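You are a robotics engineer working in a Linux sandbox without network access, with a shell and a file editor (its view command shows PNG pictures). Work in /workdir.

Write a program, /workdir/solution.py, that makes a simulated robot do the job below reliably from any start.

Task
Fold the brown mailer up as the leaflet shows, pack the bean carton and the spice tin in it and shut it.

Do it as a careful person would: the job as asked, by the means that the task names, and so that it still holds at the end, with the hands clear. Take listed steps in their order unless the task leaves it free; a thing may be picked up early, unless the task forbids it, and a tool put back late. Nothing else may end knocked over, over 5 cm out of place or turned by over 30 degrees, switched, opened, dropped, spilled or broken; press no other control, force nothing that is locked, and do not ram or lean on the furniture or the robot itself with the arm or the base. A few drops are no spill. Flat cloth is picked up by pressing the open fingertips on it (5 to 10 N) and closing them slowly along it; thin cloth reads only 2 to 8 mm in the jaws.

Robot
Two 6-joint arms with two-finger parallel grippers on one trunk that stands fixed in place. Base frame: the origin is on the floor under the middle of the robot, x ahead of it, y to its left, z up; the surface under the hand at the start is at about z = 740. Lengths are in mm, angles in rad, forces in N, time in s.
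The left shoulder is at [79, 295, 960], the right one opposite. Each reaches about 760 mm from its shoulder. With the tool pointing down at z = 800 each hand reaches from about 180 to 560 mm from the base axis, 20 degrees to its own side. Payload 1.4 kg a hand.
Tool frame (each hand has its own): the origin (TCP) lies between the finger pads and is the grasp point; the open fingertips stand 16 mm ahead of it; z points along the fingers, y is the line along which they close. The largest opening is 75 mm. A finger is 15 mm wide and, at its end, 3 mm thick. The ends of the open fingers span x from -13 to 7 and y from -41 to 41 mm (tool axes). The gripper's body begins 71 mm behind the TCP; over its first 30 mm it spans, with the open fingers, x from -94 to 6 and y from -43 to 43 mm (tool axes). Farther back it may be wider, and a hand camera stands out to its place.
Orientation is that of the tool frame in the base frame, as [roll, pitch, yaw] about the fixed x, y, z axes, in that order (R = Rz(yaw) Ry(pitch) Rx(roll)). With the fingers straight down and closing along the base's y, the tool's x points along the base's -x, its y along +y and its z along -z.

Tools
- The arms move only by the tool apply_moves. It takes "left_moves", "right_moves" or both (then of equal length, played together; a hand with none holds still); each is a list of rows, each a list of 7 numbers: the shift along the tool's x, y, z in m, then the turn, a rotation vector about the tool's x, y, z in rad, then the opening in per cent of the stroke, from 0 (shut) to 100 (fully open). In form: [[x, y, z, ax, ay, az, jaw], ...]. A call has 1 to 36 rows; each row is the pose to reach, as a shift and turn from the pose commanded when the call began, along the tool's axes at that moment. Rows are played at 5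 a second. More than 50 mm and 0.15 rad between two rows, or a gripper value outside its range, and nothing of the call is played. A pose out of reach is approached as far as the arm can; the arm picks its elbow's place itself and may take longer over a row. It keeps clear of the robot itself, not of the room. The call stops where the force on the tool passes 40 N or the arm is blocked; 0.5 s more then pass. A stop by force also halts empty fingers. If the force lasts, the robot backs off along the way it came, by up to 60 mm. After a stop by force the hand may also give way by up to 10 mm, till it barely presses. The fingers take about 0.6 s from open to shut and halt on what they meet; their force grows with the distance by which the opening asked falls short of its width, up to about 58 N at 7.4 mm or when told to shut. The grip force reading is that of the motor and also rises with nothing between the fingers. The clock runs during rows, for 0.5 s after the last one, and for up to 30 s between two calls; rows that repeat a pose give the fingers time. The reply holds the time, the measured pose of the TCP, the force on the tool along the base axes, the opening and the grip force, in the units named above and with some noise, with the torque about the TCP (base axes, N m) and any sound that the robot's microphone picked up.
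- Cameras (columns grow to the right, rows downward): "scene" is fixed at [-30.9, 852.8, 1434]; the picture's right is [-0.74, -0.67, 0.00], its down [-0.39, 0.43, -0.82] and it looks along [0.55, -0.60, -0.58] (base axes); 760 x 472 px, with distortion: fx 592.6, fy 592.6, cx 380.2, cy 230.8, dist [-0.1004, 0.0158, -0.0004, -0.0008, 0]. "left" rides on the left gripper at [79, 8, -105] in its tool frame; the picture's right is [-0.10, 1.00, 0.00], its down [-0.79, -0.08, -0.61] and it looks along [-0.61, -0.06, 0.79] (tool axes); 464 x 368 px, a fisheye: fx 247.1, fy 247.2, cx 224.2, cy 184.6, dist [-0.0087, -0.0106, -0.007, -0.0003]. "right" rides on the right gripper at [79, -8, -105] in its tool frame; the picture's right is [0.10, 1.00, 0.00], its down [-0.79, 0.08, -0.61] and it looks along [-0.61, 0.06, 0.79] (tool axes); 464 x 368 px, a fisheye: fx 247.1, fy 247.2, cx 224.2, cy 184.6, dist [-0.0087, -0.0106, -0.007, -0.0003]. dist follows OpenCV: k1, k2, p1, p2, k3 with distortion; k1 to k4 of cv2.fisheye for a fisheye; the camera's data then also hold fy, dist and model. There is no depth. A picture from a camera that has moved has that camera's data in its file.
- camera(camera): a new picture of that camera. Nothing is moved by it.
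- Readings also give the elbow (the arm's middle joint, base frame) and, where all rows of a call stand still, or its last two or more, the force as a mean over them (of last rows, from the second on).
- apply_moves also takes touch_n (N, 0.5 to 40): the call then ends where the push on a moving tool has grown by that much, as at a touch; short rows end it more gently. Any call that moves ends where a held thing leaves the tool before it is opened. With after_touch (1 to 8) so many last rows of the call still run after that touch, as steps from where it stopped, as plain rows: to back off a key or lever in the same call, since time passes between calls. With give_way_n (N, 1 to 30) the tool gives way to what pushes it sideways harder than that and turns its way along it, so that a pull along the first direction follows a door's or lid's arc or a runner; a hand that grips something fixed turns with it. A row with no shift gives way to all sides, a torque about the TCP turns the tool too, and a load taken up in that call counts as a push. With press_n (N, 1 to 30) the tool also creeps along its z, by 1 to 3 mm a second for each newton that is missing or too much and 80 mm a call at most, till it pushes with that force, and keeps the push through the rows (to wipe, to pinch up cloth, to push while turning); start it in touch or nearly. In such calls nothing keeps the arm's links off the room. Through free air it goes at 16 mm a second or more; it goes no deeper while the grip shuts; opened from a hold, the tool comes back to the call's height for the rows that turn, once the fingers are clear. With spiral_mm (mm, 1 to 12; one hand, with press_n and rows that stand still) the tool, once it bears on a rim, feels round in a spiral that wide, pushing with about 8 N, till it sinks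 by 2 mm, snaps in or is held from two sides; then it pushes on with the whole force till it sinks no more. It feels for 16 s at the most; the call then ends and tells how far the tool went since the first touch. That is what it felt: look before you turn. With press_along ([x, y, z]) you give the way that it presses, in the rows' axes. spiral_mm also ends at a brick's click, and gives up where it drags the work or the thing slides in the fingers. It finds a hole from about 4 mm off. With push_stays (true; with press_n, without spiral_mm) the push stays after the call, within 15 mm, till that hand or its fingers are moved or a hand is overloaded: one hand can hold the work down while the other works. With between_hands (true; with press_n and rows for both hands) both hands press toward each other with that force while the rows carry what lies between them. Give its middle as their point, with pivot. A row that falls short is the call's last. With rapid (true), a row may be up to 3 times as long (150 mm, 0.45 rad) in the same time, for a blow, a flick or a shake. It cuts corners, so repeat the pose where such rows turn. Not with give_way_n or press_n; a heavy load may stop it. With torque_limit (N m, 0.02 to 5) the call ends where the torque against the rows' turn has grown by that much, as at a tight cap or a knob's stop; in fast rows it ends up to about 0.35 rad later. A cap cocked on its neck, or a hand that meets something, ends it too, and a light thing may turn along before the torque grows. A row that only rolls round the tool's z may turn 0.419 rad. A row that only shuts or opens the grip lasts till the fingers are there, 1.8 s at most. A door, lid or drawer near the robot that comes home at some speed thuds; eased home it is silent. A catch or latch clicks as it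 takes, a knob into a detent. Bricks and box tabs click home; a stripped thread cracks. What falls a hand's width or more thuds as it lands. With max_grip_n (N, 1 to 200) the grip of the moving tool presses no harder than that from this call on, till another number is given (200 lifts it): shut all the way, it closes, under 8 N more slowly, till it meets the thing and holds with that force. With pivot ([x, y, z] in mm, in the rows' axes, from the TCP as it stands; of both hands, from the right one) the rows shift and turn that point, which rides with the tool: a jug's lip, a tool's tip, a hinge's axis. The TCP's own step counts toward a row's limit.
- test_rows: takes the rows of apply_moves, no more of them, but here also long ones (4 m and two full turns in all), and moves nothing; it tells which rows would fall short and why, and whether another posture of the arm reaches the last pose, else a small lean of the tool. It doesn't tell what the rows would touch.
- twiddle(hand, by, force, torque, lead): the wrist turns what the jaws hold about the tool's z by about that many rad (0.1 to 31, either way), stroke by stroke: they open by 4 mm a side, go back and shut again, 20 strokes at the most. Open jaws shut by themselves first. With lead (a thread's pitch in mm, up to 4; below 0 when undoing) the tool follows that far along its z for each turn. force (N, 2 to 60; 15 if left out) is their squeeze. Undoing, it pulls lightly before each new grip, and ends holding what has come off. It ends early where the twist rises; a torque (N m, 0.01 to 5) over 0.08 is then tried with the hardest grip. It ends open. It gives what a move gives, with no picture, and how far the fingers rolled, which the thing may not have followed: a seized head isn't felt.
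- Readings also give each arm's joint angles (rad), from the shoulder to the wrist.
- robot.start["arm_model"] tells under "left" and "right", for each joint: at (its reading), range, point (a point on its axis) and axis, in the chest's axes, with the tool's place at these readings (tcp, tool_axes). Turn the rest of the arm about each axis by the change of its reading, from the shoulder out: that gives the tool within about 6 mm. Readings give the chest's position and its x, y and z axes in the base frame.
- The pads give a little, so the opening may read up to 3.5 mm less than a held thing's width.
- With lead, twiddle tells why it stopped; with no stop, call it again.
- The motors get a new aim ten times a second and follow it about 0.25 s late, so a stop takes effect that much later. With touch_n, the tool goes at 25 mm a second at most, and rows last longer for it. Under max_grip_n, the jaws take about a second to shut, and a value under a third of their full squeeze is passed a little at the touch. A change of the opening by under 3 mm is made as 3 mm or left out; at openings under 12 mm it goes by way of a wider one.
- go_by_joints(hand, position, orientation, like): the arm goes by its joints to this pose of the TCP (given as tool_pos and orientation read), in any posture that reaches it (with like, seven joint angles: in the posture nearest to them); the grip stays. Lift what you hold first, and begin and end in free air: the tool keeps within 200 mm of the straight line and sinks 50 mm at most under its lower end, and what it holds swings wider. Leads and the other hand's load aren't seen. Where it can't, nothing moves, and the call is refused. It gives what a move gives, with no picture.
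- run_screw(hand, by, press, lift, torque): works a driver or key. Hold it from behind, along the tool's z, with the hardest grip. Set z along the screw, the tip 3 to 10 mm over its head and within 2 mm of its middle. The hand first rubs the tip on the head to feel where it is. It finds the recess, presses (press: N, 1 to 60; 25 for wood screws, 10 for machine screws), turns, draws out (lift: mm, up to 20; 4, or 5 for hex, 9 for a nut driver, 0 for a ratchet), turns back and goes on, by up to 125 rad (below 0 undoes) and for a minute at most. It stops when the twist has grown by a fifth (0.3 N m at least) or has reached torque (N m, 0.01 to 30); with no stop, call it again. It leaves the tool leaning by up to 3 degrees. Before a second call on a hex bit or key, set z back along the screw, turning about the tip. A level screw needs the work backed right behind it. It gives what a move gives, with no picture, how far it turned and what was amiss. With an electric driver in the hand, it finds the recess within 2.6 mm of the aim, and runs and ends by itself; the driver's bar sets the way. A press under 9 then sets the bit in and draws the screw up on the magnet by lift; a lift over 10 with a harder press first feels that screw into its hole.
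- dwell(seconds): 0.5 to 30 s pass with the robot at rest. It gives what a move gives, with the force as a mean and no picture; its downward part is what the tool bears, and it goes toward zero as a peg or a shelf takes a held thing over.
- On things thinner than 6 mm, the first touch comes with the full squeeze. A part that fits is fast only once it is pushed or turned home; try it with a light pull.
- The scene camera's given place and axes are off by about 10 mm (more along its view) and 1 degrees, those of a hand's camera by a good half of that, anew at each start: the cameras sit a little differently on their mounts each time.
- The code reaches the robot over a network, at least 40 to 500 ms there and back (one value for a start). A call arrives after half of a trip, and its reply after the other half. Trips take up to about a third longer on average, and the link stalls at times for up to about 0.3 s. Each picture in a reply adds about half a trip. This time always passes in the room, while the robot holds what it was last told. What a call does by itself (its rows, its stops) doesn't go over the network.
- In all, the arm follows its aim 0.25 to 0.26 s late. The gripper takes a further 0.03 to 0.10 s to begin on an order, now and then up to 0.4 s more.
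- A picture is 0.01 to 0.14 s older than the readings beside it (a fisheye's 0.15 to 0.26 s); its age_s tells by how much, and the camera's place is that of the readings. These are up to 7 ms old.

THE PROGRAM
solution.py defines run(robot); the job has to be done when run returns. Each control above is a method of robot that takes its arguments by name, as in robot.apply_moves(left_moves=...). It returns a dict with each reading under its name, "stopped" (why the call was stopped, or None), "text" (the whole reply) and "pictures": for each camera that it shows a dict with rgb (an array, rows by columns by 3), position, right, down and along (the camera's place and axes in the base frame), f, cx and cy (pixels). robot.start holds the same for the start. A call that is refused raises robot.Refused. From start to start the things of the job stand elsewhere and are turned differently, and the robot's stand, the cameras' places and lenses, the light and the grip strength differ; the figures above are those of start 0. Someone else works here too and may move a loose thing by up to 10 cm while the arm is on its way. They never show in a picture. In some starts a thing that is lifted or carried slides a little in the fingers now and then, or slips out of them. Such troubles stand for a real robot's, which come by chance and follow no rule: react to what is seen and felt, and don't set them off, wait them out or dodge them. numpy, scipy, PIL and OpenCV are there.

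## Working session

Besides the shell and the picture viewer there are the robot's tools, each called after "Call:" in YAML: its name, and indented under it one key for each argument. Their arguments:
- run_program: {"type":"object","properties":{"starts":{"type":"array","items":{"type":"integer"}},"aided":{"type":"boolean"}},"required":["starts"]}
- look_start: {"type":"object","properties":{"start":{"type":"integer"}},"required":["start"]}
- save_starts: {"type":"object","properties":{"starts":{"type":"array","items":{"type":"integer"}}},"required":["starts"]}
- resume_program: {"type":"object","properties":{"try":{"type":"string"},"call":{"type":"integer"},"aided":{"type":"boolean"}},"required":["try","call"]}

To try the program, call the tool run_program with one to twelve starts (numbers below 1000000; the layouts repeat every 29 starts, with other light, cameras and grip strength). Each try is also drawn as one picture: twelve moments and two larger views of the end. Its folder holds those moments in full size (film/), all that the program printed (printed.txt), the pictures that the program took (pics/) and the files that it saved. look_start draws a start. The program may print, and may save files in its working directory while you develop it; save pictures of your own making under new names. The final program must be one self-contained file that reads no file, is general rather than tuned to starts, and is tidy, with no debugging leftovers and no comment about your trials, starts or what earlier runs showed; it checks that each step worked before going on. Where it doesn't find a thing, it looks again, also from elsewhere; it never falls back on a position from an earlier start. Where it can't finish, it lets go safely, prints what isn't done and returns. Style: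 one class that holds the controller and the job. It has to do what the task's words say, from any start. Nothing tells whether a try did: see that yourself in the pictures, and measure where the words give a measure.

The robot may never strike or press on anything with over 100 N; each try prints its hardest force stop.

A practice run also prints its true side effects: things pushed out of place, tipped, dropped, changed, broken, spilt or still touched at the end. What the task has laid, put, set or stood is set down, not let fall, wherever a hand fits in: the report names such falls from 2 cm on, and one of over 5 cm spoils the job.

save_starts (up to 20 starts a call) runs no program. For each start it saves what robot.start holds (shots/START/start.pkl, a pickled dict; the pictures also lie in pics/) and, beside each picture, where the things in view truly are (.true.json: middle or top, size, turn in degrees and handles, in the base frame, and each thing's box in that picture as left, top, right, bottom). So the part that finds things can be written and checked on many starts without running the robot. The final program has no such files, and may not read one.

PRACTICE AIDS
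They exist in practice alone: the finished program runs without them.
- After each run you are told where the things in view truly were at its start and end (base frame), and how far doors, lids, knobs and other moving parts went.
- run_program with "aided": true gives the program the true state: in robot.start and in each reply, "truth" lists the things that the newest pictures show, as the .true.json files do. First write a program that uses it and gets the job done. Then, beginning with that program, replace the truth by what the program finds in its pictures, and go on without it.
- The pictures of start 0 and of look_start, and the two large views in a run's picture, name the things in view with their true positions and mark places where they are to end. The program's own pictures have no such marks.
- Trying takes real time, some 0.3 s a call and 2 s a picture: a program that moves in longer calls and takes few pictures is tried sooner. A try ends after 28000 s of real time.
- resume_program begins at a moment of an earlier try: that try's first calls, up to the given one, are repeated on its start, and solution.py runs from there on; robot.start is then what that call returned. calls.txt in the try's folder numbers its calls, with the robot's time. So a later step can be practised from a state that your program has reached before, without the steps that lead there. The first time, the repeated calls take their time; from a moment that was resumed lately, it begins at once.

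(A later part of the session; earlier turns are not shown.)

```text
truly, at the end (base frame, mm): brown mailer right wall top middle [450.0, -104.0, 809.0], turned to 90.4 degrees (shut 90.0, open 0.0); brown mailer right lid wing middle [450.0, -96.0, 782.0], turned to 89.1 degrees (shut 90.0, open 0.0); brown mailer left wall top middle [432.0, 96.0, 810.0], turned to 87.2 degrees (shut 90.0, open 0.0); brown mailer right outer wall middle [450.0, -107.0, 776.0], turned to 89.6 degrees (shut 90.0, open 0.0); brown mailer right inner wall middle [449.0, -100.0, 776.0], turned to 89.0 degrees (shut 90.0, open 0.0); brown mailer lid middle [441.0, -4.0, 807.0], turned to 91.1 degrees (shut 90.0, open 0.0); brown mailer left outer wall middle [432.0, 99.0, 776.0], turned to 89.6 degrees (shut 90.0, open 0.0); brown mailer left inner wall middle [433.0, 92.0, 776.0], turned to 92.2 degrees (shut 90.0, open 0.0); brown mailer left lid wing middle [434.0, 88.0, 782.0], turned to 89.2 degrees (shut 90.0, open 0.0); brown mailer front wall middle [379.0, -10.0, 775.0], turned to 89.2 degrees (shut 90.0, open 0.0)
truly, parts that move: brown mailer right front ear turns from 90 (shut) to 0 (open) degrees: -0 at the start, -56.3 to 147.7 on the way, 89.5 at the end; brown mailer right outer wall turns from 90 (shut) to 0 (open) degrees: 0 at the start, 0 to 90.4 on the way, 89.6 at the end; brown mailer right wall top turns from 90 (shut) to 0 (open) degrees: 0 at the start, 0 to 98.9 on the way, 90.4 at the end; brown mailer right inner wall turns from 90 (shut) to 0 (open) degrees: 0 at the start, -1.4 to 99.7 on the way, 89 at the end; brown mailer front wall turns from 90 (shut) to 0 (open) degrees: 0 at the start, 0 to 154.8 on the way, 89.2 at the end; brown mailer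 right back ear turns from 90 (shut) to 0 (open) degrees: 0 at the start, -24.7 to 165.7 on the way, 89.6 at the end; brown mailer back wall turns from 90 (shut) to 0 (open) degrees: -0 at the start, -0 to 147.5 on the way, 91.1 at the end; brown mailer right lid wing turns from 90 (shut) to 0 (open) degrees: 0 at the start, 0 to 161.6 on the way, 89.1 at the end
[918] end | 441 -4 741 -85 fearR=90 outerR=90 topR=90 innerR=89 front=89 bearR=90 back=91 wingR=89 fearL=90 outerL=90 lid=91 bearL=90 innerL=92 topL=87 wingL=89 tuck=88
0:57 0:141 1:177 2:217 3:263 4:304 5:342 6:367 7:402 8:437 9:491 10:555 11:594 13:653 14:701 15:750 16:776 17:844 18:869

start 203: the program ran to its end; ended at 1624 s after 935 calls; force stops 0; side effects: none; picture: runs/174_start203/film.png
truly, at the start (base frame, mm): brown mailer middle [392.0, 30.0, 741.0], turned -156.0 degrees; bean carton middle [407.0, 427.0, 751.0], turned 111.0 degrees; brown mailer inside top [394.0, 26.0, 743.0], turned -156.0 degrees; spice tin middle [314.0, -304.0, 749.0], turned -46.0 degrees; brown mailer right back ear middle [314.0, -108.0, 741.0], turned to 0.0 degrees (shut 90.0, open 0.0); brown mailer right outer wall middle [267.0, -26.0, 741.0], turned to 0.0 degrees (shut 90.0, open 0.0); brown mailer front wall middle [354.0, 117.0, 741.0], turned to 0.0 degrees (shut 90.0, open 0.0); brown mailer right wall top middle [232.0, -41.0, 741.0], turned to 0.0 degrees (shut 90.0, open 0.0); brown mailer right lid wing middle [362.0, -192.0, 741.0], turned to 0.0 degrees (shut 90.0, open 0.0); brown mailer back wall middle [431.0, -58.0, 741.0], turned to -0.0 degrees (shut 90.0, open 0.0); brown mailer right inner wall middle [199.0, -56.0, 741.0], turned to 0.0 degrees (shut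 90.0, open 0.0); brown mailer left front ear middle [471.0, 167.0, 741.0], turned to -0.0 degrees (shut 90.0, open 0.0); brown mailer lid middle [469.0, -144.0, 741.0], turned to -0.0 degrees (shut 90.0, open 0.0); brown mailer right front ear middle [238.0, 64.0, 741.0], turned to -0.0 degrees (shut 90.0, open 0.0); brown mailer left outer wall middle [518.0, 85.0, 741.0], turned to 0.0 degrees (shut 90.0, open 0.0); brown mailer tuck flap middle [506.0, -226.0, 741.0], turned to -0.0 degrees (shut 90.0, open 0.0)
truly, at the end (base frame, mm): brown mailer right wall top middle [437.0, -108.0, 810.0], turned to 89.8 degrees (shut 90.0, open 0.0); brown mailer right lid wing middle [437.0, -100.0, 782.0], turned to 89.1 degrees (shut 90.0, open 0.0); brown mailer right outer wall middle [437.0, -111.0, 776.0], turned to 89.6 degrees (shut 90.0, open 0.0); brown mailer right inner wall middle [437.0, -104.0, 776.0], turned to 89.6 degrees (shut 90.0, open 0.0); brown mailer lid middle [429.0, -8.0, 807.0], turned to 91.1 degrees (shut 90.0, open 0.0); brown mailer left wall top middle [421.0, 92.0, 810.0], turned to 88.7 degrees (shut 90.0, open 0.0); brown mailer front wall middle [367.0, -13.0, 775.0], turned to 89.2 degrees (shut 90.0, open 0.0); brown mailer tuck flap middle [370.0, -13.0, 774.0], turned to 88.5 degrees (shut 90.0, open 0.0); brown mailer left outer wall middle [421.0, 95.0, 776.0], turned to 89.6 degrees (shut 90.0, open 0.0); brown mailer left inner wall middle [421.0, 88.0, 776.0], turned to 90.7 degrees (shut 90.0, open 0.0); brown mailer left lid wing middle [422.0, 84.0, 782.0], turned to 89.7 degrees (shut 90.0, open 0.0); leaflet middle [658.0, 454.0, 873.0], turned -90.0 degrees
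truly, parts that move: brown mailer right back ear turns from 90 (shut) to 0 (open) degrees: 0 at the start, -22.8 to 164.3 on the way, 89.6 at the end; brown mailer right outer wall turns from 90 (shut) to 0 (open) degrees: 0 at the start, 0 to 90.4 on the way, 89.6 at the end; brown mailer front wall turns from 90 (shut) to 0 (open) degrees: 0 at the start, 0 to 158 on the way, 89.2 at the end; brown mailer right wall top turns from 90 (shut) to 0 (open) degrees: 0 at the start, -0.2 to 99.8 on the way, 89.8 at the end; brown mailer right lid wing turns from 90 (shut) to 0 (open) degrees: 0 at the start, 0 to 164 on the way, 89.1 at the end; brown mailer back wall turns from 90 (shut) to 0 (open) degrees: -0 at the start, -0 to 146.8 on the way, 91.1 at the end; brown mailer right inner wall turns from 90 (shut) to 0 (open) degrees: 0 at the start, -1.5 to 99.4 on the way, 89.6 at the end; brown mailer left front ear turns from 90 (shut) to 0 (open) degrees: -0 at the start, -67 to 154.9 on the way, 89.5 at the end
[935] end | 429 -8 741 -85 bearR=90 outerR=90 front=89 topR=90 wingR=89 back=91 innerR=90 fearL=90 lid=91 fearR=90 outerL=90 tuck=88 topL=89 innerL=91 bearL=90 wingL=90
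0:57 1:160 2:200 3:245 4:286 5:324 6:349 7:384 8:419 9:473 10:547 11:586 12:645 13:670 14:718 15:767 16:793 17:861 18:886

start 204: the program ran to its end; ended at 1807 s after 967 calls; force stops 0; side effects: none; picture: runs/174_start204/film.png
truly, at the start (base frame, mm): brown mailer middle [500.0, -110.0, 741.0], turned 6.0 degrees; bean carton middle [385.0, 253.0, 751.0], turned -91.0 degrees; brown mailer inside top [500.0, -106.0, 743.0], turned 6.0 degrees; spice tin middle [363.0, -505.0, 749.0], turned -159.0 degrees; brown mailer left front ear middle [383.0, -217.0, 741.0], turned to -0.0 degrees (shut 90.0, open 0.0); brown mailer left wall top middle [326.0, -129.0, 741.0], turned to 0.0 degrees (shut 90.0, open 0.0); brown mailer left inner wall middle [290.0, -133.0, 741.0], turned to 0.0 degrees (shut 90.0, open 0.0); brown mailer left outer wall middle [363.0, -125.0, 741.0], turned to 0.0 degrees (shut 90.0, open 0.0); brown mailer left lid wing middle [363.0, 66.0, 741.0], turned to 0.0 degrees (shut 90.0, open 0.0); brown mailer left back ear middle [363.0, -30.0, 741.0], turned to 0.0 degrees (shut 90.0, open 0.0); brown mailer front wall middle [510.0, -205.0, 741.0], turned to 0.0 degrees (shut 90.0, open 0.0); brown mailer lid middle [480.0, 78.0, 741.0], turned to -0.0 degrees (shut 90.0, open 0.0); brown mailer back wall middle [490.0, -15.0, 741.0], turned to -0.0 degrees (shut 90.0, open 0.0); brown mailer tuck flap middle [471.0, 168.0, 741.0], turned to -0.0 degrees (shut 90.0, open 0.0); brown mailer right front ear middle [637.0, -190.0, 741.0], turned to -0.0 degrees (shut 90.0, open 0.0); brown mailer right lid wing middle [597.0, 91.0, 741.0], turned to 0.0 degrees (shut 90.0, open 0.0)
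truly, at the end (base frame, mm): brown mailer right wall top middle [429.0, -106.0, 810.0], turned to 87.8 degrees (shut 90.0, open 0.0); brown mailer right lid wing middle [429.0, -98.0, 782.0], turned to 89.1 degrees (shut 90.0, open 0.0); brown mailer right outer wall middle [430.0, -109.0, 776.0], turned to 89.6 degrees (shut 90.0, open 0.0); brown mailer right inner wall middle [429.0, -102.0, 776.0], turned to 91.6 degrees (shut 90.0, open 0.0); brown mailer left wall top middle [414.0, 94.0, 810.0], turned to 90.0 degrees (shut 90.0, open 0.0); brown mailer lid middle [422.0, -6.0, 807.0], turned to 91.1 degrees (shut 90.0, open 0.0); brown mailer left outer wall middle [414.0, 97.0, 776.0], turned to 89.6 degrees (shut 90.0, open 0.0); brown mailer front wall middle [360.0, -11.0, 775.0], turned to 89.2 degrees (shut 90.0, open 0.0); brown mailer left inner wall middle [414.0, 90.0, 776.0], turned to 89.4 degrees (shut 90.0, open 0.0); brown mailer left lid wing middle [415.0, 86.0, 782.0], turned to 90.3 degrees (shut 90.0, open 0.0); brown mailer back wall middle [482.0, -1.0, 776.0], turned to 91.1 degrees (shut 90.0, open 0.0); leaflet middle [704.0, 260.0, 873.0], turned -75.0 degrees
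truly, parts that move: brown mailer left front ear turns from 90 (shut) to 0 (open) degrees: -0 at the start, -58.4 to 152.5 on the way, 89.5 at the end; brown mailer left wall top turns from 90 (shut) to 0 (open) degrees: 0 at the start, 0 to 91.4 on the way, 90 at the end; brown mailer left inner wall turns from 90 (shut) to 0 (open) degrees: 0 at the start, -1.3 to 110.7 on the way, 89.4 at the end; brown mailer left outer wall turns from 90 (shut) to 0 (open) degrees: 0 at the start, 0 to 90.4 on the way, 89.6 at the end; brown mailer left lid wing turns from 90 (shut) to 0 (open) degrees: 0 at the start, -0.1 to 172 on the way, 90.3 at the end; brown mailer left back ear turns from 90 (shut) to 0 (open) degrees: 0 at the start, -25.3 to 162.7 on the way, 89.6 at the end; brown mailer front wall turns from 90 (shut) to 0 (open) degrees: 0 at the start, 0 to 155.4 on the way, 89.2 at the end; brown mailer lid turns from 90 (shut) to 0 (open) degrees: -0 at the start, -29.2 to 91.1 on the way, 91.1 at the end
[967] end | 422 -6 741 -86 fearL=90 topL=90 innerL=89 outerL=90 wingL=90 bearL=90 front=89 lid=91 back=91 tuck=88 fearR=90 wingR=89 bearR=90 outerR=90 topR=88 innerR=92
0:57 1:119 1:158 1:198 2:238 3:283 4:324 5:363 6:388 7:423 8:458 9:512 10:571 11:608 12:679 13:704 14:751 15:798 16:824 17:893 18:918

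start 205: the program ran to its end; ended at 1637 s after 954 calls; force stops 0; side effects: none; picture: runs/174_start205/film.png
truly, at the start (base frame, mm): brown mailer middle [457.0, -102.0, 741.0], turned -133.0 degrees; bean carton middle [328.0, 281.0, 751.0], turned -33.0 degrees; brown mailer inside top [460.0, -105.0, 743.0], turned -133.0 degrees; spice tin middle [373.0, -355.0, 749.0], turned 41.0 degrees; brown mailer right front ear middle [301.0, -131.0, 741.0], turned to -0.0 degrees (shut 90.0, open 0.0); brown mailer right outer wall middle [364.0, -203.0, 741.0], turned to 0.0 degrees (shut 90.0, open 0.0); brown mailer right wall top middle [338.0, -230.0, 741.0], turned to 0.0 degrees (shut 90.0, open 0.0); brown mailer right inner wall middle [313.0, -257.0, 741.0], turned to 0.0 degrees (shut 90.0, open 0.0); brown mailer front wall middle [387.0, -37.0, 741.0], turned to 0.0 degrees (shut 90.0, open 0.0); brown mailer right back ear middle [440.0, -259.0, 741.0], turned to 0.0 degrees (shut 90.0, open 0.0); brown mailer left front ear middle [475.0, 56.0, 741.0], turned to -0.0 degrees (shut 90.0, open 0.0); brown mailer back wall middle [527.0, -167.0, 741.0], turned to -0.0 degrees (shut 90.0, open 0.0); brown mailer left outer wall middle [551.0, -1.0, 741.0], turned to 0.0 degrees (shut 90.0, open 0.0); brown mailer right lid wing middle [517.0, -317.0, 741.0], turned to 0.0 degrees (shut 90.0, open 0.0); brown mailer left wall top middle [576.0, 26.0, 741.0], turned to 0.0 degrees (shut 90.0, open 0.0); brown mailer lid middle [596.0, -231.0, 741.0], turned to -0.0 degrees (shut 90.0, open 0.0)
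truly, at the end (base frame, mm): brown mailer right wall top middle [427.0, -107.0, 809.0], turned to 92.6 degrees (shut 90.0, open 0.0); brown mailer right lid wing middle [427.0, -99.0, 782.0], turned to 89.1 degrees (shut 90.0, open 0.0); brown mailer right outer wall middle [427.0, -110.0, 776.0], turned to 89.6 degrees (shut 90.0, open 0.0); brown mailer right inner wall middle [427.0, -103.0, 776.0], turned to 86.8 degrees (shut 90.0, open 0.0); brown mailer left wall top middle [409.0, 93.0, 810.0], turned to 87.8 degrees (shut 90.0, open 0.0); brown mailer lid middle [418.0, -7.0, 807.0], turned to 91.1 degrees (shut 90.0, open 0.0); brown mailer left outer wall middle [409.0, 96.0, 776.0], turned to 89.6 degrees (shut 90.0, open 0.0); brown mailer front wall middle [356.0, -13.0, 775.0], turned to 89.2 degrees (shut 90.0, open 0.0); brown mailer left inner wall middle [409.0, 89.0, 776.0], turned to 91.5 degrees (shut 90.0, open 0.0); brown mailer left lid wing middle [410.0, 85.0, 782.0], turned to 89.1 degrees (shut 90.0, open 0.0)
truly, parts that move: brown mailer right front ear turns from 90 (shut) to 0 (open) degrees: -0 at the start, -60.4 to 151.1 on the way, 89.5 at the end; brown mailer right outer wall turns from 90 (shut) to 0 (open) degrees: 0 at the start, 0 to 90.4 on the way, 89.6 at the end; brown mailer right wall top turns from 90 (shut) to 0 (open) degrees: 0 at the start, 0 to 99.8 on the way, 92.6 at the end; brown mailer right inner wall turns from 90 (shut) to 0 (open) degrees: 0 at the start, -1.1 to 99.9 on the way, 86.8 at the end; brown mailer front wall turns from 90 (shut) to 0 (open) degrees: 0 at the start, 0 to 155.9 on the way, 89.2 at the end; brown mailer right back ear turns from 90 (shut) to 0 (open) degrees: 0 at the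 start, -28 to 164 on the way, 89.6 at the end; brown mailer left front ear turns from 90 (shut) to 0 (open) degrees: -0 at the start, -60.4 to 149.9 on the way, 89.5 at the end; brown mailer back wall turns from 90 (shut) to 0 (open) degrees: -0 at the start, -0 to 148.9 on the way, 91.1 at the end
[954] end | 418 -7 741 -85 fearR=90 outerR=90 topR=93 innerR=87 front=89 bearR=90 fearL=90 back=91 outerL=90 wingR=89 topL=88 lid=91 tuck=88 innerL=92 bearL=90 wingL=89
0:57 0:136 1:171 2:210 3:256 4:298 5:336 6:361 7:396 8:431 9:485 10:564 11:601 12:662 13:687 14:736 15:785 16:811 17:880 18:905

start 206: the program ran to its end; ended at 1921 s after 961 calls; force stops 0; side effects: none; picture: runs/174_start206/film.png
truly, at the start (base frame, mm): brown mailer middle [452.0, -4.0, 741.0], turned -64.0 degrees; bean carton middle [418.0, 373.0, 751.0], turned 166.0 degrees; brown mailer inside top [455.0, -2.0, 743.0], turned -64.0 degrees; spice tin middle [515.0, -398.0, 749.0], turned -27.0 degrees; brown mailer left front ear middle [311.0, 70.0, 741.0], turned to -0.0 degrees (shut 90.0, open 0.0); brown mailer left wall top middle [376.0, 153.0, 741.0], turned to 0.0 degrees (shut 90.0, open 0.0); brown mailer left outer wall middle [392.0, 120.0, 741.0], turned to 0.0 degrees (shut 90.0, open 0.0); brown mailer left inner wall middle [360.0, 186.0, 741.0], turned to 0.0 degrees (shut 90.0, open 0.0); brown mailer right front ear middle [423.0, -160.0, 741.0], turned to -0.0 degrees (shut 90.0, open 0.0); brown mailer front wall middle [366.0, -46.0, 741.0], turned to 0.0 degrees (shut 90.0, open 0.0); brown mailer left back ear middle [481.0, 152.0, 741.0], turned to 0.0 degrees (shut 90.0, open 0.0); brown mailer right outer wall middle [512.0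, -128.0, 741.0], turned to 0.0 degrees (shut 90.0, open 0.0); brown mailer right wall top middle [528.0, -161.0, 741.0], turned to 0.0 degrees (shut 90.0, open 0.0); brown mailer right inner wall middle [544.0, -195.0, 741.0], turned to 0.0 degrees (shut 90.0, open 0.0); brown mailer back wall middle [538.0, 38.0, 741.0], turned to -0.0 degrees (shut 90.0, open 0.0); brown mailer left lid wing middle [572.0, 184.0, 741.0], turned to 0.0 degrees (shut 90.0, open 0.0)
truly, at the end (base frame, mm): brown mailer right wall top middle [444.0, -107.0, 810.0], turned to 89.1 degrees (shut 90.0, open 0.0); brown mailer right lid wing middle [444.0, -100.0, 782.0], turned to 89.1 degrees (shut 90.0, open 0.0); brown mailer right outer wall middle [445.0, -111.0, 776.0], turned to 89.6 degrees (shut 90.0, open 0.0); brown mailer right inner wall middle [444.0, -104.0, 776.0], turned to 90.3 degrees (shut 90.0, open 0.0); brown mailer left wall top middle [426.0, 92.0, 810.0], turned to 88.2 degrees (shut 90.0, open 0.0); brown mailer lid middle [435.0, -8.0, 807.0], turned to 91.1 degrees (shut 90.0, open 0.0); brown mailer left outer wall middle [426.0, 95.0, 776.0], turned to 89.6 degrees (shut 90.0, open 0.0); brown mailer front wall middle [373.0, -13.0, 775.0], turned to 89.2 degrees (shut 90.0, open 0.0); brown mailer left inner wall middle [426.0, 88.0, 776.0], turned to 91.2 degrees (shut 90.0, open 0.0); brown mailer left lid wing middle [427.0, 84.0, 782.0], turned to 89.1 degrees (shut 90.0, open 0.0); brown mailer back wall middle [496.0, -2.0, 776.0], turned to 91.1 degrees (shut 90.0, open 0.0)
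truly, parts that move: brown mailer left front ear turns from 90 (shut) to 0 (open) degrees: -0 at the start, -62.6 to 147.9 on the way, 89.5 at the end; brown mailer left wall top turns from 90 (shut) to 0 (open) degrees: 0 at the start, 0 to 91.3 on the way, 88.2 at the end; brown mailer left outer wall turns from 90 (shut) to 0 (open) degrees: 0 at the start, -0.4 to 90.4 on the way, 89.6 at the end; brown mailer left inner wall turns from 90 (shut) to 0 (open) degrees: 0 at the start, -0.9 to 110.3 on the way, 91.2 at the end; brown mailer right front ear turns from 90 (shut) to 0 (open) degrees: -0 at the start, -62.6 to 150.8 on the way, 89.5 at the end; brown mailer front wall turns from 90 (shut) to 0 (open) degrees: 0 at the start, 0 to 156.6 on the way, 89.2 at the end; brown mailer left back ear turns from 90 (shut) to 0 (open) degrees: 0 at the start, -29.4 to 164.1 on the way, 89.6 at the end; brown mailer right outer wall turns from 90 (shut) to 0 (open) degrees: 0 at the start, 0 to 90.4 on the way, 89.6 at the end
[961] end | 435 -8 741 -85 fearL=90 topL=88 outerL=90 innerL=91 fearR=90 front=89 bearL=90 outerR=90 topR=89 innerR=90 back=91 wingL=89 bearR=90 lid=91 wingR=89 tuck=89
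0:57 0:140 1:177 2:215 3:260 4:302 5:340 6:365 7:400 8:435 9:487 10:559 11:597 13:671 14:719 15:792 16:818 17:887 18:912

start 209: the program ran to its end; ended at 1790 s after 977 calls; force stops 0; side effects: none; picture: runs/174_start209/film.png
truly, at the start (base frame, mm): brown mailer middle [379.0, -6.0, 741.0], turned -115.0 degrees; bean carton middle [376.0, 330.0, 751.0], turned 113.0 degrees; brown mailer inside top [383.0, -8.0, 743.0], turned -115.0 degrees; spice tin middle [373.0, -347.0, 749.0], turned -134.0 degrees; brown mailer left front ear middle [348.0, 150.0, 741.0], turned to -0.0 degrees (shut 90.0, open 0.0); brown mailer front wall middle [293.0, 35.0, 741.0], turned to 0.0 degrees (shut 90.0, open 0.0); brown mailer left outer wall middle [437.0, 119.0, 741.0], turned to 0.0 degrees (shut 90.0, open 0.0); brown mailer left wall top middle [453.0, 152.0, 741.0], turned to 0.0 degrees (shut 90.0, open 0.0); brown mailer right wall top middle [305.0, -164.0, 741.0], turned to 0.0 degrees (shut 90.0, open 0.0); brown mailer right outer wall middle [321.0, -130.0, 741.0], turned to 0.0 degrees (shut 90.0, open 0.0); brown mailer right inner wall middle [289.0, -198.0, 741.0], turned to 0.0 degrees (shut 90.0, open 0.0); brown mailer left inner wall middle [469.0, 186.0, 741.0], turned to 0.0 degrees (shut 90.0, open 0.0); brown mailer right front ear middle [240.0, -81.0, 741.0], turned to -0.0 degrees (shut 90.0, open 0.0); brown mailer right back ear middle [410.0, -161.0, 741.0], turned to 0.0 degrees (shut 90.0, open 0.0); brown mailer left back ear middle [518.0, 70.0, 741.0], turned to 0.0 degrees (shut 90.0, open 0.0); brown mailer back wall middle [466.0, -47.0, 741.0], turned to -0.0 degrees (shut 90.0, open 0.0)
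truly, at the end (base frame, mm): brown mailer right wall top middle [437.0, -111.0, 810.0], turned to 88.2 degrees (shut 90.0, open 0.0); brown mailer right lid wing middle [437.0, -103.0, 782.0], turned to 89.1 degrees (shut 90.0, open 0.0); brown mailer right outer wall middle [437.0, -114.0, 776.0], turned to 89.6 degrees (shut 90.0, open 0.0); brown mailer right inner wall middle [437.0, -107.0, 776.0], turned to 91.1 degrees (shut 90.0, open 0.0); brown mailer lid middle [427.0, -11.0, 807.0], turned to 91.1 degrees (shut 90.0, open 0.0); brown mailer left wall top middle [417.0, 88.0, 810.0], turned to 87.9 degrees (shut 90.0, open 0.0); brown mailer front wall middle [365.0, -17.0, 775.0], turned to 89.2 degrees (shut 90.0, open 0.0); brown mailer left outer wall middle [417.0, 92.0, 776.0], turned to 89.6 degrees (shut 90.0, open 0.0); brown mailer left inner wall middle [418.0, 85.0, 776.0], turned to 91.4 degrees (shut 90.0, open 0.0); brown mailer left lid wing middle [419.0, 81.0, 782.0], turned to 89.2 degrees (shut 90.0, open 0.0)
truly, parts that move: brown mailer left front ear turns from 90 (shut) to 0 (open) degrees: -0 at the start, -61.3 to 148.3 on the way, 89.5 at the end; brown mailer front wall turns from 90 (shut) to 0 (open) degrees: 0 at the start, 0 to 156.2 on the way, 89.2 at the end; brown mailer left outer wall turns from 90 (shut) to 0 (open) degrees: 0 at the start, 0 to 90.4 on the way, 89.6 at the end; brown mailer left wall top turns from 90 (shut) to 0 (open) degrees: 0 at the start, 0 to 89.8 on the way, 87.9 at the end; brown mailer right wall top turns from 90 (shut) to 0 (open) degrees: 0 at the start, 0 to 99.5 on the way, 88.2 at the end; brown mailer right outer wall turns from 90 (shut) to 0 (open) degrees: 0 at the start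, 0 to 90.4 on the way, 89.6 at the end; brown mailer right inner wall turns from 90 (shut) to 0 (open) degrees: 0 at the start, -1.3 to 109.9 on the way, 91.1 at the end; brown mailer left inner wall turns from 90 (shut) to 0 (open) degrees: 0 at the start, -1.1 to 113 on the way, 91.4 at the end
[977] end | 427 -11 741 -84 fearL=90 front=89 outerL=90 topL=88 topR=88 outerR=90 innerR=91 innerL=91 fearR=90 bearR=90 bearL=90 back=91 wingR=89 wingL=89 lid=91 tuck=88
0:57 0:137 1:173 2:212 3:258 4:300 5:339 6:364 7:399 8:434 9:488 10:549 11:588 12:665 13:690 14:761 15:809 16:835 17:903 18:928

start 210: the program ran to its end; ended at 1621 s after 905 calls; force stops 0; side effects: none; picture: runs/174_start210/film.png
truly, at the start (base frame, mm): brown mailer middle [434.0, -118.0, 741.0], turned 38.0 degrees; bean carton middle [415.0, 255.0, 751.0], turned -23.0 degrees; brown mailer inside top [432.0, -114.0, 743.0], turned 38.0 degrees; spice tin middle [481.0, -424.0, 749.0], turned 86.0 degrees; brown mailer lid middle [318.0, 32.0, 741.0], turned to -0.0 degrees (shut 90.0, open 0.0); brown mailer left front ear middle [392.0, -270.0, 741.0], turned to -0.0 degrees (shut 90.0, open 0.0); brown mailer tuck flap middle [262.0, 103.0, 741.0], turned to -0.0 degrees (shut 90.0, open 0.0); brown mailer left lid wing middle [225.0, -40.0, 741.0], turned to 0.0 degrees (shut 90.0, open 0.0); brown mailer left wall top middle [296.0, -225.0, 741.0], turned to 0.0 degrees (shut 90.0, open 0.0); brown mailer left outer wall middle [326.0, -202.0, 741.0], turned to 0.0 degrees (shut 90.0, open 0.0); brown mailer left inner wall middle [267.0, -248.0, 741.0], turned to 0.0 degrees (shut 90.0, open 0.0); brown mailer back wall middle [375.0, -42.0, 741.0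], turned to -0.0 degrees (shut 90.0, open 0.0); brown mailer right lid wing middle [410.0, 104.0, 741.0], turned to 0.0 degrees (shut 90.0, open 0.0); brown mailer left back ear middle [276.0, -122.0, 741.0], turned to 0.0 degrees (shut 90.0, open 0.0); brown mailer front wall middle [493.0, -193.0, 741.0], turned to 0.0 degrees (shut 90.0, open 0.0); brown mailer right back ear middle [477.0, 35.0, 741.0], turned to 0.0 degrees (shut 90.0, open 0.0)
truly, at the end (base frame, mm): brown mailer right wall top middle [435.0, -107.0, 810.0], turned to 90.1 degrees (shut 90.0, open 0.0); brown mailer right lid wing middle [435.0, -99.0, 782.0], turned to 89.1 degrees (shut 90.0, open 0.0); brown mailer right outer wall middle [435.0, -110.0, 776.0], turned to 89.6 degrees (shut 90.0, open 0.0); brown mailer right inner wall middle [435.0, -103.0, 776.0], turned to 89.3 degrees (shut 90.0, open 0.0); brown mailer left wall top middle [416.0, 93.0, 810.0], turned to 87.7 degrees (shut 90.0, open 0.0); brown mailer lid middle [426.0, -7.0, 807.0], turned to 91.1 degrees (shut 90.0, open 0.0); brown mailer left outer wall middle [416.0, 96.0, 776.0], turned to 89.6 degrees (shut 90.0, open 0.0); brown mailer left inner wall middle [417.0, 89.0, 776.0], turned to 91.7 degrees (shut 90.0, open 0.0); brown mailer left lid wing middle [418.0, 85.0, 782.0], turned to 89.2 degrees (shut 90.0, open 0.0); brown mailer front wall middle [364.0, -13.0, 775.0], turned to 89.2 degrees (shut 90.0, open 0.0); brown mailer tuck flap middle [367.0, -13.0, 774.0], turned to 88.5 degrees (shut 90.0, open 0.0)
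truly, parts that move: brown mailer lid turns from 90 (shut) to 0 (open) degrees: -0 at the start, -27.4 to 91.1 on the way, 91.1 at the end; brown mailer left front ear turns from 90 (shut) to 0 (open) degrees: -0 at the start, -63.7 to 149.6 on the way, 89.5 at the end; brown mailer tuck flap turns from 90 (shut) to 0 (open) degrees: -0 at the start, -1.4 to 125.2 on the way, 88.5 at the end; brown mailer left lid wing turns from 90 (shut) to 0 (open) degrees: 0 at the start, 0 to 172 on the way, 89.2 at the end; brown mailer left wall top turns from 90 (shut) to 0 (open) degrees: 0 at the start, 0 to 90.2 on the way, 87.7 at the end; brown mailer left outer wall turns from 90 (shut) to 0 (open) degrees: 0 at the start, 0 to 90.4 on the way, 89.6 at the end; brown mailer left inner wall turns from 90 (shut) to 0 (open) degrees: 0 at the start, 0 to 110.7 on the way, 91.7 at the end; brown mailer back wall turns from 90 (shut) to 0 (open) degrees: -0 at the start, -0 to 150.1 on the way, 91.1 at the end
[905] end | 426 -7 741 -85 lid=91 fearL=90 tuck=88 wingL=89 topL=88 outerL=90 innerL=92 back=91 wingR=89 bearL=90 front=89 bearR=90 fearR=90 outerR=90 topR=90 innerR=89
0:57 1:140 2:180 3:226 4:269 5:307 6:332 7:368 8:403 9:458 10:518 11:556 12:613 13:638 14:687 15:736 16:762 17:831 18:856
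```

```bash
cd /workdir && ./build.sh; ./tr.sh 174_start198 655 910 170 | grep -v view_mailer | cut -c1-150 | awk 'NR<=200' | grep -n "==\|seen\|SNAG\|| [0-9]\{3\} \|withdraw\|lead_tuck" ; cat src/60_close.py
```

```text
unused top []
unused def __init__
undefined set()
attrs set, never read set()
long [] lines 2138
2:   seen off (1 2 -0.0) bearR 90/90 innerR 90/87 topR 90/93 outerR 90/90 back 90/89 fearR 90/90 front 90/89
3:== 13 pack the spice tin [655]
22:[682] stow:1740 r(58 2 9.7) F(0 -2 5) g49.9/11 | 438 -6 741 -88 
23:[683] let_go:1066 r(57 2 8.3) F(0 -1 3) g57.7/0 | 436 -9 741 -87 
26:   seen off (2 1 -0.5) lid -1/-1 tin
27:== 14 pack the bean carton [702]
56:[744] stow:1744 l(-29 -37 122.8) F(1 2 -1) g63.2/0 | 434 -9 741 -87 
58:   seen off (2 1 0.0) lid -1/-1 ton tin
59:== 15 stand the lid up [762]
62:[765] clamp_lid:1801 r(-71 64 141.0) F(0 -2 1) g1.9/60 | 435 -9 742 -87 
63:[766] bend_lid:1818 r(-75 13 123.4) F(-1 -2 7) g1.9/60 | 431 -12 741 -86 back=91 lid=36
64:[767] bend_lid:1819 r(-74 54 138.0) F(-0 -1 5) g1.9/60 | 435 -10 741 -87 lid=6
65:[768] unclamp_lid:1808 r(-73 54 141.4) F(-1 4 -2) g1.9/60 | 435 -10 742 -87 
66:[769] unclamp_lid:1809 r(-73 54 141.4) F(0 0 -0) g49.9/0 | 435 -10 741 -87 
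69:   seen off (2 1 -0.1) lid 6/6 ton tin
70:== 16 fold the flaps of the lid [788]
73:[791] clamp_lid:1801 r(-74 54 141.2) F(0 -2 -0) g2.2/60 | 437 -10 743 -87 tilt 1 lid=3
74:[792] fold_flap:1774 l(175 75 147.9) F(0 -4 -0) | 435 -10 742 -87 lid=5
76:[794] fold_flap:1778 l(132 43 116.6) F(0 5 -1) | 434 -8 742 -85 wingL=28
77:[795] fold_flap:1778 l(124 30 115.7) F(3 4 -2) g7.8/0 | 432 -8 741 -86 wingL=48
78:[796] fold_flap:1778 l(113 33 115.3) F(3 -2 1) g37.5/0 | 431 -9 742 -86 wingL=70
79:[797] fold_flap:1778 l(99 45 116.7) F(2 -3 1) g61.7/0 | 431 -9 741 -86 wingL=86
80:[798] fold_flap:1778 l(81 46 117.7) F(2 -1 3) g62.0/0 | 431 -10 742 -87 lid=3 wingL=110
81:[799] fold_flap:1778 l(73 50 116.7) F(3 -1 1) g62.0/0 | 430 -10 742 -87 wingL=121
82:[800] fold_flap:1780 l(67 38 109.7) F(2 2 -0) g35.6/1 | 432 -11 742 -87 wingL=127
83:[801] fold_flap:1780 l(60 44 113.4) F(2 -4 1) g27.3/0 | 434 -12 742 -87 wingL=141
84:[802] fold_flap:1780 l(55 50 113.0) F(2 -4 1) g17.7/0 | 435 -12 742 -87 lid=5 wingL=158
85:[803] fold_flaps:2034 l(74 50 127.1) F(-3 2 -2) g11.8/2 | 434 -8 742 -86 tilt 1 
86:[804] fold_flaps:2035 l(72 50 126.6) F(-0 -3 -1) g4.7/51 | 433 -8 742 -86 tilt 1 wingL=172
88:[806] unclamp_lid:1809 r(-75 55 138.3) F(-0 1 -0) g49.9/0 | 432 -8 742 -85 
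90:[808] fold_flap:1774 r(177 73 150.0) F(-1 2 1) | 431 -8 742 -85 
92:[810] fold_flap:1778 r(131 40 118.0) F(1 2 -1) | 430 -9 742 -86 wingR=28
93:[811] fold_flap:1778 r(123 28 117.7) F(3 5 0) g7.8/0 | 430 -9 742 -87 wingR=47
94:[812] fold_flap:1778 r(110 33 118.4) F(2 -2 -1) g37.5/0 | 429 -9 742 -87 wingR=70
95:[813] fold_flap:1778 r(98 44 119.1) F(1 -4 0) g62.0/0 | 428 -9 742 -86 wingR=88
96:[814] fold_flap:1778 r(80 48 117.7) F(2 -1 1) g62.0/0 | 429 -9 742 -85 wingR=112
97:[815] fold_flap:1778 r(71 51 119.3) F(2 -1 1) g62.3/0 | 429 -9 741 -85 wingR=124
98:[816] fold_flap:1780 r(67 40 115.8) F(3 3 -1) g35.0/0 | 431 -9 742 -84 wingR=129
99:[817] fold_flap:1780 r(59 44 116.6) F(2 -4 1) g26.7/1 | 433 -8 742 -85 wingR=145
100:[818] fold_flap:1780 r(55 50 115.8) F(2 -4 1) g16.1/1 | 434 -8 741 -85 wingR=161
101:[819] leave_flap:1784 r(73 48 118.1) F(-0 -0 -2) g56.1/0 | 434 -8 741 -84 wingR=120
102:[820] leave_flap:1785 r(126 55 122.1) F(-1 1 -0) g62.0/0 | 434 -8 742 -84 wingR=85
106:[824] fold_flap:1778 r(33 26 226.6) F(1 7 2) | 438 -8 742 -87 tilt 1 lid=8 tuck=18
107:[825] fold_flap:1778 r(33 13 214.3) F(0 3 6) g7.8/0 | 438 -6 742 -88 tilt 1 lid=10 tuck=40
108:[826] fold_flap:1778 r(33 21 199.9) F(0 -2 3) g36.6/0 | 434 -8 742 -87 lid=7 tuck=71
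109:[827] fold_flap:1778 r(35 29 185.6) F(1 -5 2) g62.6/1 | 435 -9 741 -85 lid=6 tuck=90
110:[828] fold_flap:1778 r(35 42 170.4) F(-1 1 4) g62.6/1 | 435 -10 741 -84 tuck=113
112:[830] fold_flap:1780 r(30 36 161.7) F(1 4 3) g39.1/2 | 436 -10 742 -83 tuck=127
113:[831] fold_flap:1780 r(30 36 161.1) F(1 3 3) g39.1/2 | 436 -10 741 -83 
116:[834] leave_flap:1785 r(32 53 217.1) F(-0 0 -1) g61.7/0 | 439 -10 742 -83 tuck=73
118:[837] leave_flap:1784 l(71 49 117.2) F(1 0 1) g56.4/0 | 439 -10 741 -83 wingL=122
122:   seen off (3 1 -0.6) wingR 85/85 lid 5/4 tuck 71/73 wingL 105/104 ton tin
123:== 17 set the wings square [857]
132:   seen off (3 1 -0.7) wingR 85/85 lid 3/2 tuck 71/73 wingL 87/86 ton tin
133:== 18 shut the lid [882]
134:   lead_tuck: ask 3 71 ease 25.0; seen 3 71
135:SNAG a pose is out of reach shut:2058 lead_tuck:1870 find_path:991
136:[884] withdraw:1038 r(123 -81 311.5) F(0 -2 -2) g74.7/0 | 
137:[884] withdraw:1040 r(123 -81 311.5) F(0 -2 -2) g74.7/0 | 
138:[885] withdraw:1038 l(-354 -88 196.6) F(0 -3 -1) g75.0/0 | 
139:[886] withdraw:1040 l(-353 -88 263.5) F(-1 -3 -1) g75.0/0 | 
141:   seen off (3 1 -0.8) wingR 85/85 lid 3/2 tuck 71/73 wingL 87/86 ton tin
142:== 18 shut the lid [904]
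143:   lead_tuck: ask 3 71 ease 25.0; seen 3 71
144:SNAG a pose is out of reach shut:2058 lead_tuck:1870 find_path:991
145:[906] withdraw:1038 r(123 -80 311.0) F(1 -2 -2) g74.7/0 | 
146:[906] withdraw:1040 r(123 -80 311.0) F(1 -2 -2) g74.7/0 | 
147:[907] withdraw:1038 l(-355 -89 195.0) F(0 -3 -1) g75.0/0 | 
148:[908] withdraw:1040 l(-353 -88 262.8) F(-1 -3 -2) g75.0/0 | 

    # ---- Packing

    def holding(self, place, grip):
        """The way of the open hand round an item at the place, with its lower fingertip on the table."""
        height = abs(grip[2, 1]) * STROKE / 2
        return Way(place[:3, :3] @ grip, place[:3, 3] + height * UP, np.zeros(3), STROKE)

    def handles(self, item, place, *grips):
        """Whether the hand can take the item from the place with one of the grips."""
        return any(all(self.reaches(item.hand, shifted(self.holding(place, grip), height * UP))
                       for height in (0, 70)) for grip in grips)

    def choose_grip(self, item, tilts):
        """Tool axes in the item's frame with which the hand can take it across its width, or None."""
        grips = (rz(flip) @ rx(lean) @ aim(0, tilt)
                 for lean, tilt, flip in product((0, 8, -8), tilts, (0, 180)))
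        return next((grip for grip in grips if self.handles(item, self.places[item], grip)), None)

    def find(self, item, doubted=()):
        """Look for the item if its place is not known; as glare may hide it, each view also counts alone."""
        area = self.area & (covered(doubted, [footprint(item)]) == 0)
        for hand in (item.hand, HANDS[item.hand == 'left']):
            if self.places[item] is None:
                views = self.search(hand, item)
                places = (self.locate(item, some, area) for some in (views[:3], views[3:], *zip(views)))
                self.places[item] = next((place for place in places if place is not None), None)
        if self.places[item] is None:
            raise Snag(f'the {item.name} is not to be seen')

    def search(self, hand, item):
        """Views of the hand's side of the table; if the item has fallen on edge, it is laid flat first."""
        views = self.look_around(hand, SEARCH)
        for _ in range(2):
            standing = find_on_edge(item, views, self.free_top(5) > 20)
            if standing is None:
                break
            self.tip_over(hand, *standing)
            views = self.look_around(hand, SEARCH)
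        return views

    def free_top(self, margin):
        """How far each cell of the plan is from the table's edges, and beyond the margin from the box."""
        around = grown(covered([self.box], [PANELS['floor'][3]]), margin)
        return np.minimum(depth_in(around == 0) - depth_in(around), self.table + 10)

    def tip_over(self, hand, place, height):
        """Push an item that stands on edge over toward free room; the fingertips rise as its face does."""
        def room(frame):
            return least(self.free_top(5), apply(frame, [(0, -45, 0), (0, height + 20, 0)]))

        frame = max(place, nudged(place, 0, 0, 180), key=room)
        track = np.linspace((0, -40, height - 23), (0, height / 2, height), 6)
        ways = self.leaning(hand, apply(frame, track))
        if ways:
            self.jump(hand, shifted(ways[0], 60 * UP))
            self.play({hand: ways}, step=6, hold=2)
            self.let_up(hand, 60)

    def draw_near(self, item):
        """Drag an item that is too far off for a grip nearer; tells whether the fingers get to it."""
        hand, top = item.hand, self.places[item][:3, 3] + item.size[2] * UP
        track = np.linspace(top, top + 70 * unit((self.arms[hand].points[0] - top) * (1, 1, 0)), 3)
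        ways = self.leaning(hand, track) if least(self.room, track) > 20 else None
        if ways:
            self.jump(hand, shifted(ways[0], 50 * UP))
            self.land(hand, ways[0])
            self.play({hand: [way._replace(force=-5 * UP) for way in ways]}, step=10)
            self.let_up(hand, 70)
        return bool(ways)

    def holds(self, item):
        return abs(self.read_gap(item.hand) - item.size[1]) < 7

    def pick(self, item, tilts):
        """Take the item with the fingers at one of the tilts; gives the grip."""
        hand, doubted = item.hand, []
        for _ in range(8):
            searched = self.places[item] is None
            self.find(item, doubted)
            place, grip = self.places[item], self.choose_grip(item, tilts)
            if grip is None:
                doubted += [] if self.draw_near(item) else [place]
                self.places[item] = None
                continue
            above = shifted(self.holding(place, grip), 60 * UP)
            self.jump(hand, above)
            self.play({hand: [above]}, hold=2, max_grip_n=200)
            seen = self.locate(item, [self.view(hand)], grown(covered([place], [footprint(item)]), 120))
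            if seen is None:
                if searched and self.grasp(item, self.holding(place, grip)):
                    return grip
                doubted += [place] if searched else []
                self.places[item] = None
                continue
            seen = self.places[item] = nudged(seen, 0, 0, 180 * (seen[:3, 0] @ place[:3, 0] < 0))
            near = norm(seen[:3, 3] - place[:3, 3]) < 15 and abs(wrap(yaw_of(seen) - yaw_of(place))) < 8
            if near and self.grasp(item, self.holding(seen, grip)):
                return grip
        raise Snag(f'the {item.name} cannot be picked up')

    def grasp(self, item, goal):
        """Come down round the item, making up for what the joints trail by, and lift it a little.

        If the item is not held then, a fingertip may have landed on it, so that height is not kept.
        """
        hand, way, shift = item.hand, goal, self.arms[item.hand].shift
        for height in (42, 33):
            self.play({hand: [shifted(way, height * UP)]}, hold=1)
            way = shifted(way, .8 * (goal.tip - apply(self.tool_pose(hand), TIP)) * (1, 1, 0))
        self.play({hand: [shifted(way, (item.size[2] - 8) * UP)]}, step=6, hold=1)
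        if self.read_force(hand)[2] < 9:
            self.land(hand, way)
            self.play({hand: [shifted(way, 3 * UP)]})
            self.play({hand: [shifted(way, 3 * UP)._replace(gap=0)]}, hold=4, max_grip_n=item.squeeze)
            self.play({hand: [shifted(way, 25 * UP)._replace(gap=0)]}, step=8)
            if self.holds(item):
                return True
            self.play({hand: [shifted(way, 6 * UP)._replace(gap=0), shifted(way, 6 * UP)]}, hold=2)
        self.arms[hand].shift = shift
        self.play({hand: [shifted(way, 60 * UP)]}, max_grip_n=200)
        return False

    def make_sure(self, item):
        if not self.holds(item):
            self.places[item] = None
            raise Snag(f'the {item.name} has slipped from the fingers')

    def set_down(self, item, spot, grip):
        way = self.holding(spot, grip)
        self.play({item.hand: [shifted(way, 25 * UP)._replace(gap=0)]})
        self.make_sure(item)
        self.play({item.hand: [shifted(way, 4 * UP)._replace(gap=0)]}, step=6, hold=1)
        self.play({item.hand: [shifted(way, 4 * UP)]}, hold=3, max_grip_n=200)
        self.play({item.hand: [shifted(way, 70 * UP)]})
        self.places[item] = spot

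    def overhang(self, item):
        """How far the held item's middle lies ahead of the fingertips, as the hand's camera sees it."""
        view, grip = self.view(item.hand), aim(0, item.tilt)
        held = inv(pose(grip, 3 * UP - grip @ TIP) @ self.arms[item.hand].mount)
        change, agreed = fit_edges([(likeness(view, item.colour), block(item))],
                                   lambda change: [(view.lens, [held @ twist(change)])],
                                   vec(10, 1, 3, .08, .1, .02), (40, 24, 12, 6, 4))
        return change[0] if agreed > .25 else 0

    def stow(self, item):
        """Set the item that its hand holds down on the mailer's floor."""
        self.assign(item.hand)
        x, y, yaw = item.berth
        axes = rz(yaw) @ rx(item.lean) @ aim(0, item.tilt)
        tipped = 1 + item.size[1] / 2 * cos_sin(abs(item.lean))[1]
        self.jump(item.hand, self.way(axes, (np.sign(x) * 200, -30, 130)), 60)
        self.make_sure(item)
        x, y, _ = vec(x, y, 0) - rz(yaw)[:, 0] * self.overhang(item)
        tips = [vec(.8 * x, -36, 125), vec(.85 * x, -12, 90), vec(.95 * x, y - 10, 40)]
        above = [self.way(axes, tip) for tip in tips]
        self.work(*above, step=15)
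        for tip in np.linspace(tips[-1], (x, y, 10 + tipped), 6):
            self.work(self.way(axes, tip), hold=1)
            self.make_sure(item)
            if self.read_force(item.hand)[2] > 11:
                break
        self.work(self.way(axes, tip - tipped * UP), step=4, hold=1)
        if self.holds(item) and self.tip(item.hand)[2] < 35:
            self.packed.add(item)
        self.let_go(item.size[1] + 8)
        self.work(*above[::-1], step=15)

    # ---- Shutting

    def outside(self, flap, angle, gap, push=1, off=3.5):
        """A way with the front finger's tip at the outer face of a wing or of the tuck."""
        upright = max(0, cos_sin(angle)[0])
        lean = flap.lean * push * upright
        frame = panel_frames({**self.folds, 'lid': self.folds['lid'] + lean, flap.name: angle})[flap.name]
        lid = rx(90 + max(3, self.folds['lid']) + 9 * upright)
        inset = np.interp(angle, [24, 60, 100, 130], [0, 1, 1, .4]) * flap.inset
        spot = vec(*flap.spot, -off) - (0, inset, 0)
        return self.way(lid @ in_plane(np.interp(angle, [60, 130], flap.slants)),
                        apply(frame, spot) - lid[:, 2] * gap / 2,
                        flap.push * push * (frame[:3, 2] - .7 * (flap is WING) * upright * frame[:3, 0]), gap)

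    def pinching(self, flap, angle):
        """A way with one fingertip on the flap, and the other one behind the lid."""
        frames = panel_frames({**self.folds, flap.name: angle})
        x, y, height = apply(inv(frames['lid']) @ frames[flap.name], (*flap.spot, 0))
        return self.way(frames['lid'][:3, :3] @ in_plane(flap.slants[1]),
                        apply(frames['lid'], (x, y, height / 2)), gap=height + 3)

    def fold_flap(self, flap, target):
        """Sweep a flap of the lid in with one finger, then pinch it toward the lid with both."""
        def sweeping(angle, push, off=3.5):
            return self.outside(flap, angle, np.interp(angle, [30, 80], [0, 62]), push, off)

        rest = max(0, self.folds[('wing', self.mirror[0]) if flap is WING else flap.name])
        clear = sweeping(min(rest, 60), 0, 25 - min(rest, 60) / 5)
        self.jump(self.worker, shifted(clear, -50 * clear.axes[:, 2]))
        self.work(clear, step=15)
        angles = np.r_[min(rest, 96):121:12]
        for pair in np.array_split(angles, (len(angles) + 1) // 2):
            self.work(*[sweeping(a, ramp(a, rest, 18 + 3 * rest)) for a in pair], step=10, hold=1)
        for angle in np.linspace(min(130, target), target, 3):
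            self.work(self.pinching(flap, angle), step=5, hold=2)

    def leave_flap(self, flap):
        clear = self.outside(flap, 60, 62, 0, 12)
        self.work(self.outside(flap, 125, 56, .5), hold=2, max_grip_n=200)
        self.work(self.outside(flap, 95, 62, 0), clear, step=12)
        self.work(shifted(clear, -70 * clear.axes[:, 2]))

    def on_wing(self, lid, x=74, y=203, slant=74):
        """A way with the helping hand astride the lid, or the flat wing at its own side."""
        frame = panel_frames({**self.folds, 'lid': lid})['lid']
        axes = frame[:3, :3] if x < 100 else rx(90 + max(3, lid))
        return self.way(axes @ in_plane(-slant) @ rz(180), apply(frame, (-x, y, 0)), gap=50)

    def to_lid(self):
        return [self.on_wing(self.folds['lid'], *spot) for spot in ((180, 260, 50), (140, 230, 55), ())]

    def clamp_lid(self):
        ways = self.to_lid()
        self.jump(self.helper, ways[0])
        self.help(*ways, hold=1)
        self.help(ways[-1]._replace(gap=0), hold=3, max_grip_n=50)
        if not 1 < self.read_gap(self.helper) < 8:
            raise Snag('the fingers have missed the lid')
        self.pinned = .1

    def unclamp_lid(self):
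        ways, self.pinned = self.to_lid(), None
        self.help(ways[-1]._replace(gap=0))
        self.help(ways[-1], hold=2, max_grip_n=200)
        self.help(*ways[::-1])

    def bend_lid(self, target, rest=6):
        """Bend the clamped lid forward, bearing down through it so that the box stays."""
        def bearing(lid):
            force = rx(90 + lid) @ vec(0, -9, np.interp(lid, [rest, target], [0, 3]))
            return self.on_wing(lid)._replace(gap=0, force=self.box[:3, :3] @ force)

        self.help(*map(bearing, np.linspace(self.folds['lid'], target, 8)), step=8, hold=2)
        self.help(*map(bearing, np.linspace(target, rest, 6)), step=8)
        self.folds['lid'] = rest

    def spreading(self, angle, back=0, push=0):
        """A way with the inner finger at the inner face of the wing's free edge."""
        frames = panel_frames({**self.folds, WING.name: angle})
        axes = aim(120, 68)
        edge = apply(frames[WING.name], (149, 188, 1.5))
        outward = unit(axes[:, 1] * axes[0, 1])
        return self.way(axes, edge + (20 - back) * axes[:, 2] + 25 * outward, push * outward, 50)

    def spread_wings(self, target):
        """Bend both wings outward at once, so that they come to rest square."""
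        def both(*poses):
            ways = {}
            for hand, side in zip(HANDS, (-1, 1)):
                self.assign(hand, side)
                ways[hand] = [self.spreading(*p) for p in poses]
            return ways

        for hand, ways in both((45, 60)).items():
            self.jump(hand, ways[0])
        self.play(both((45, 60), (112, 38), (112, 0)), hold=1)
        for angle in (100, 94, target):
            self.play(both((angle, 0, .5)), step=6, hold=2)
        self.play(both((100, 0), (100, 38), (45, 60)), step=12)
        self.folds.update({('wing', side): 92 for side in SIDES})

    def cornering(self, lid, tuck, ease=0):
        """A way with one fingertip on the tuck, and the other one the ease off the lid's back."""
        frames = panel_frames({**self.folds, 'back': 90, 'lid': lid, 'tuck': tuck})
        axes = rx(90 + max(0, lid - 38)) @ in_plane(42)
        front = apply(frames['tuck'], (20, 294, -2.5))
        gap = (apply(inv(frames['lid']), front)[2] + 1.5) / (axes[:, 1] @ frames['lid'][:3, 2])
        gap = min(STROKE, gap + ease)
        return self.way(axes, front - axes[:, 1] * gap / 2, gap=gap)

    def on_lid(self, lid, push=2):
        """A way with the helping hand's shut fingertips on the lid, near its front edge."""
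        frame = panel_frames({**self.folds, 'back': 90, 'lid': lid})['lid']
        axes = rx(90) @ in_plane(-50) @ rz(180)
        return self.way(axes, apply(frame, (-35, 226, -3)), push * frame[:3, 2], 0)

    def touch_lid(self, lid):
        self.jump(self.helper, self.on_lid(lid - 18, 0))
        self.help(self.on_lid(lid - 9, 0), self.on_lid(lid, 0), step=8, hold=1)

    def lead_tuck(self):
        """Bend the tuck in between two fingertips, by eye, and lower the lid till the tuck is in the box."""
        rest, ease = (self.folds['lid'], self.folds['tuck']), -3
        first = self.cornering(*rest, 25)
        self.jump(self.worker, shifted(first, 25 * UP))
        self.work(first, step=15)
        for angles, slack in zip(np.linspace(rest, (40, TUCKED), 5)[1:], (19, 12, 4, ease)):
            self.work(self.cornering(*angles, slack), step=8, hold=1)
        self.folds.update(lid=40, tuck=TUCKED)
        self.jump(self.helper, self.vantage(self.helper, apply(self.box, (-30, -25, 125)), vec(30, 300, 100)))
        for lid, gain in ((46, .65), (52, .4), (57, .3)):
            self.folds = fit_mailer([self.view(self.helper)], self.box, self.folds, ['lid', 'tuck'])[1]
            ease = np.clip(ease + gain * (self.folds['tuck'] - TUCKED), -18, 3)
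            self.work(self.cornering(lid, TUCKED, ease), step=5, hold=1)
        for lid in (62, 67):
            self.work(self.cornering(lid, TUCKED, ease), step=5, hold=1)
        self.folds.update(lid=65, tuck=TUCKED)
        self.touch_lid(66)
        self.play({self.helper: [self.on_lid(74)], self.worker: [self.cornering(69, 100)]}, step=4, hold=2)
        clear = self.cornering(66, 90)
        self.work(clear, shifted(clear, -70 * clear.axes[:, 2]), step=12)

    def press_lid(self):
        """Press the lid home, unless the tuck meets something, and hold it till its crease has set."""
        for angle, push in ((77, 2), (82, 2), (86, 3), (90, 4)):
            self.help(self.on_lid(angle, push), step=6, hold=1)
            if self.read_force(self.helper)[2] > 20:
                break
        else:
            self.call('dwell', seconds=20)
            self.help(self.on_lid(92, 5), self.on_lid(92, 7), step=3, hold=3)
            self.help(self.on_lid(85, 0), step=4, hold=2)
        self.help(self.on_lid(55, 0), hold=5)
```

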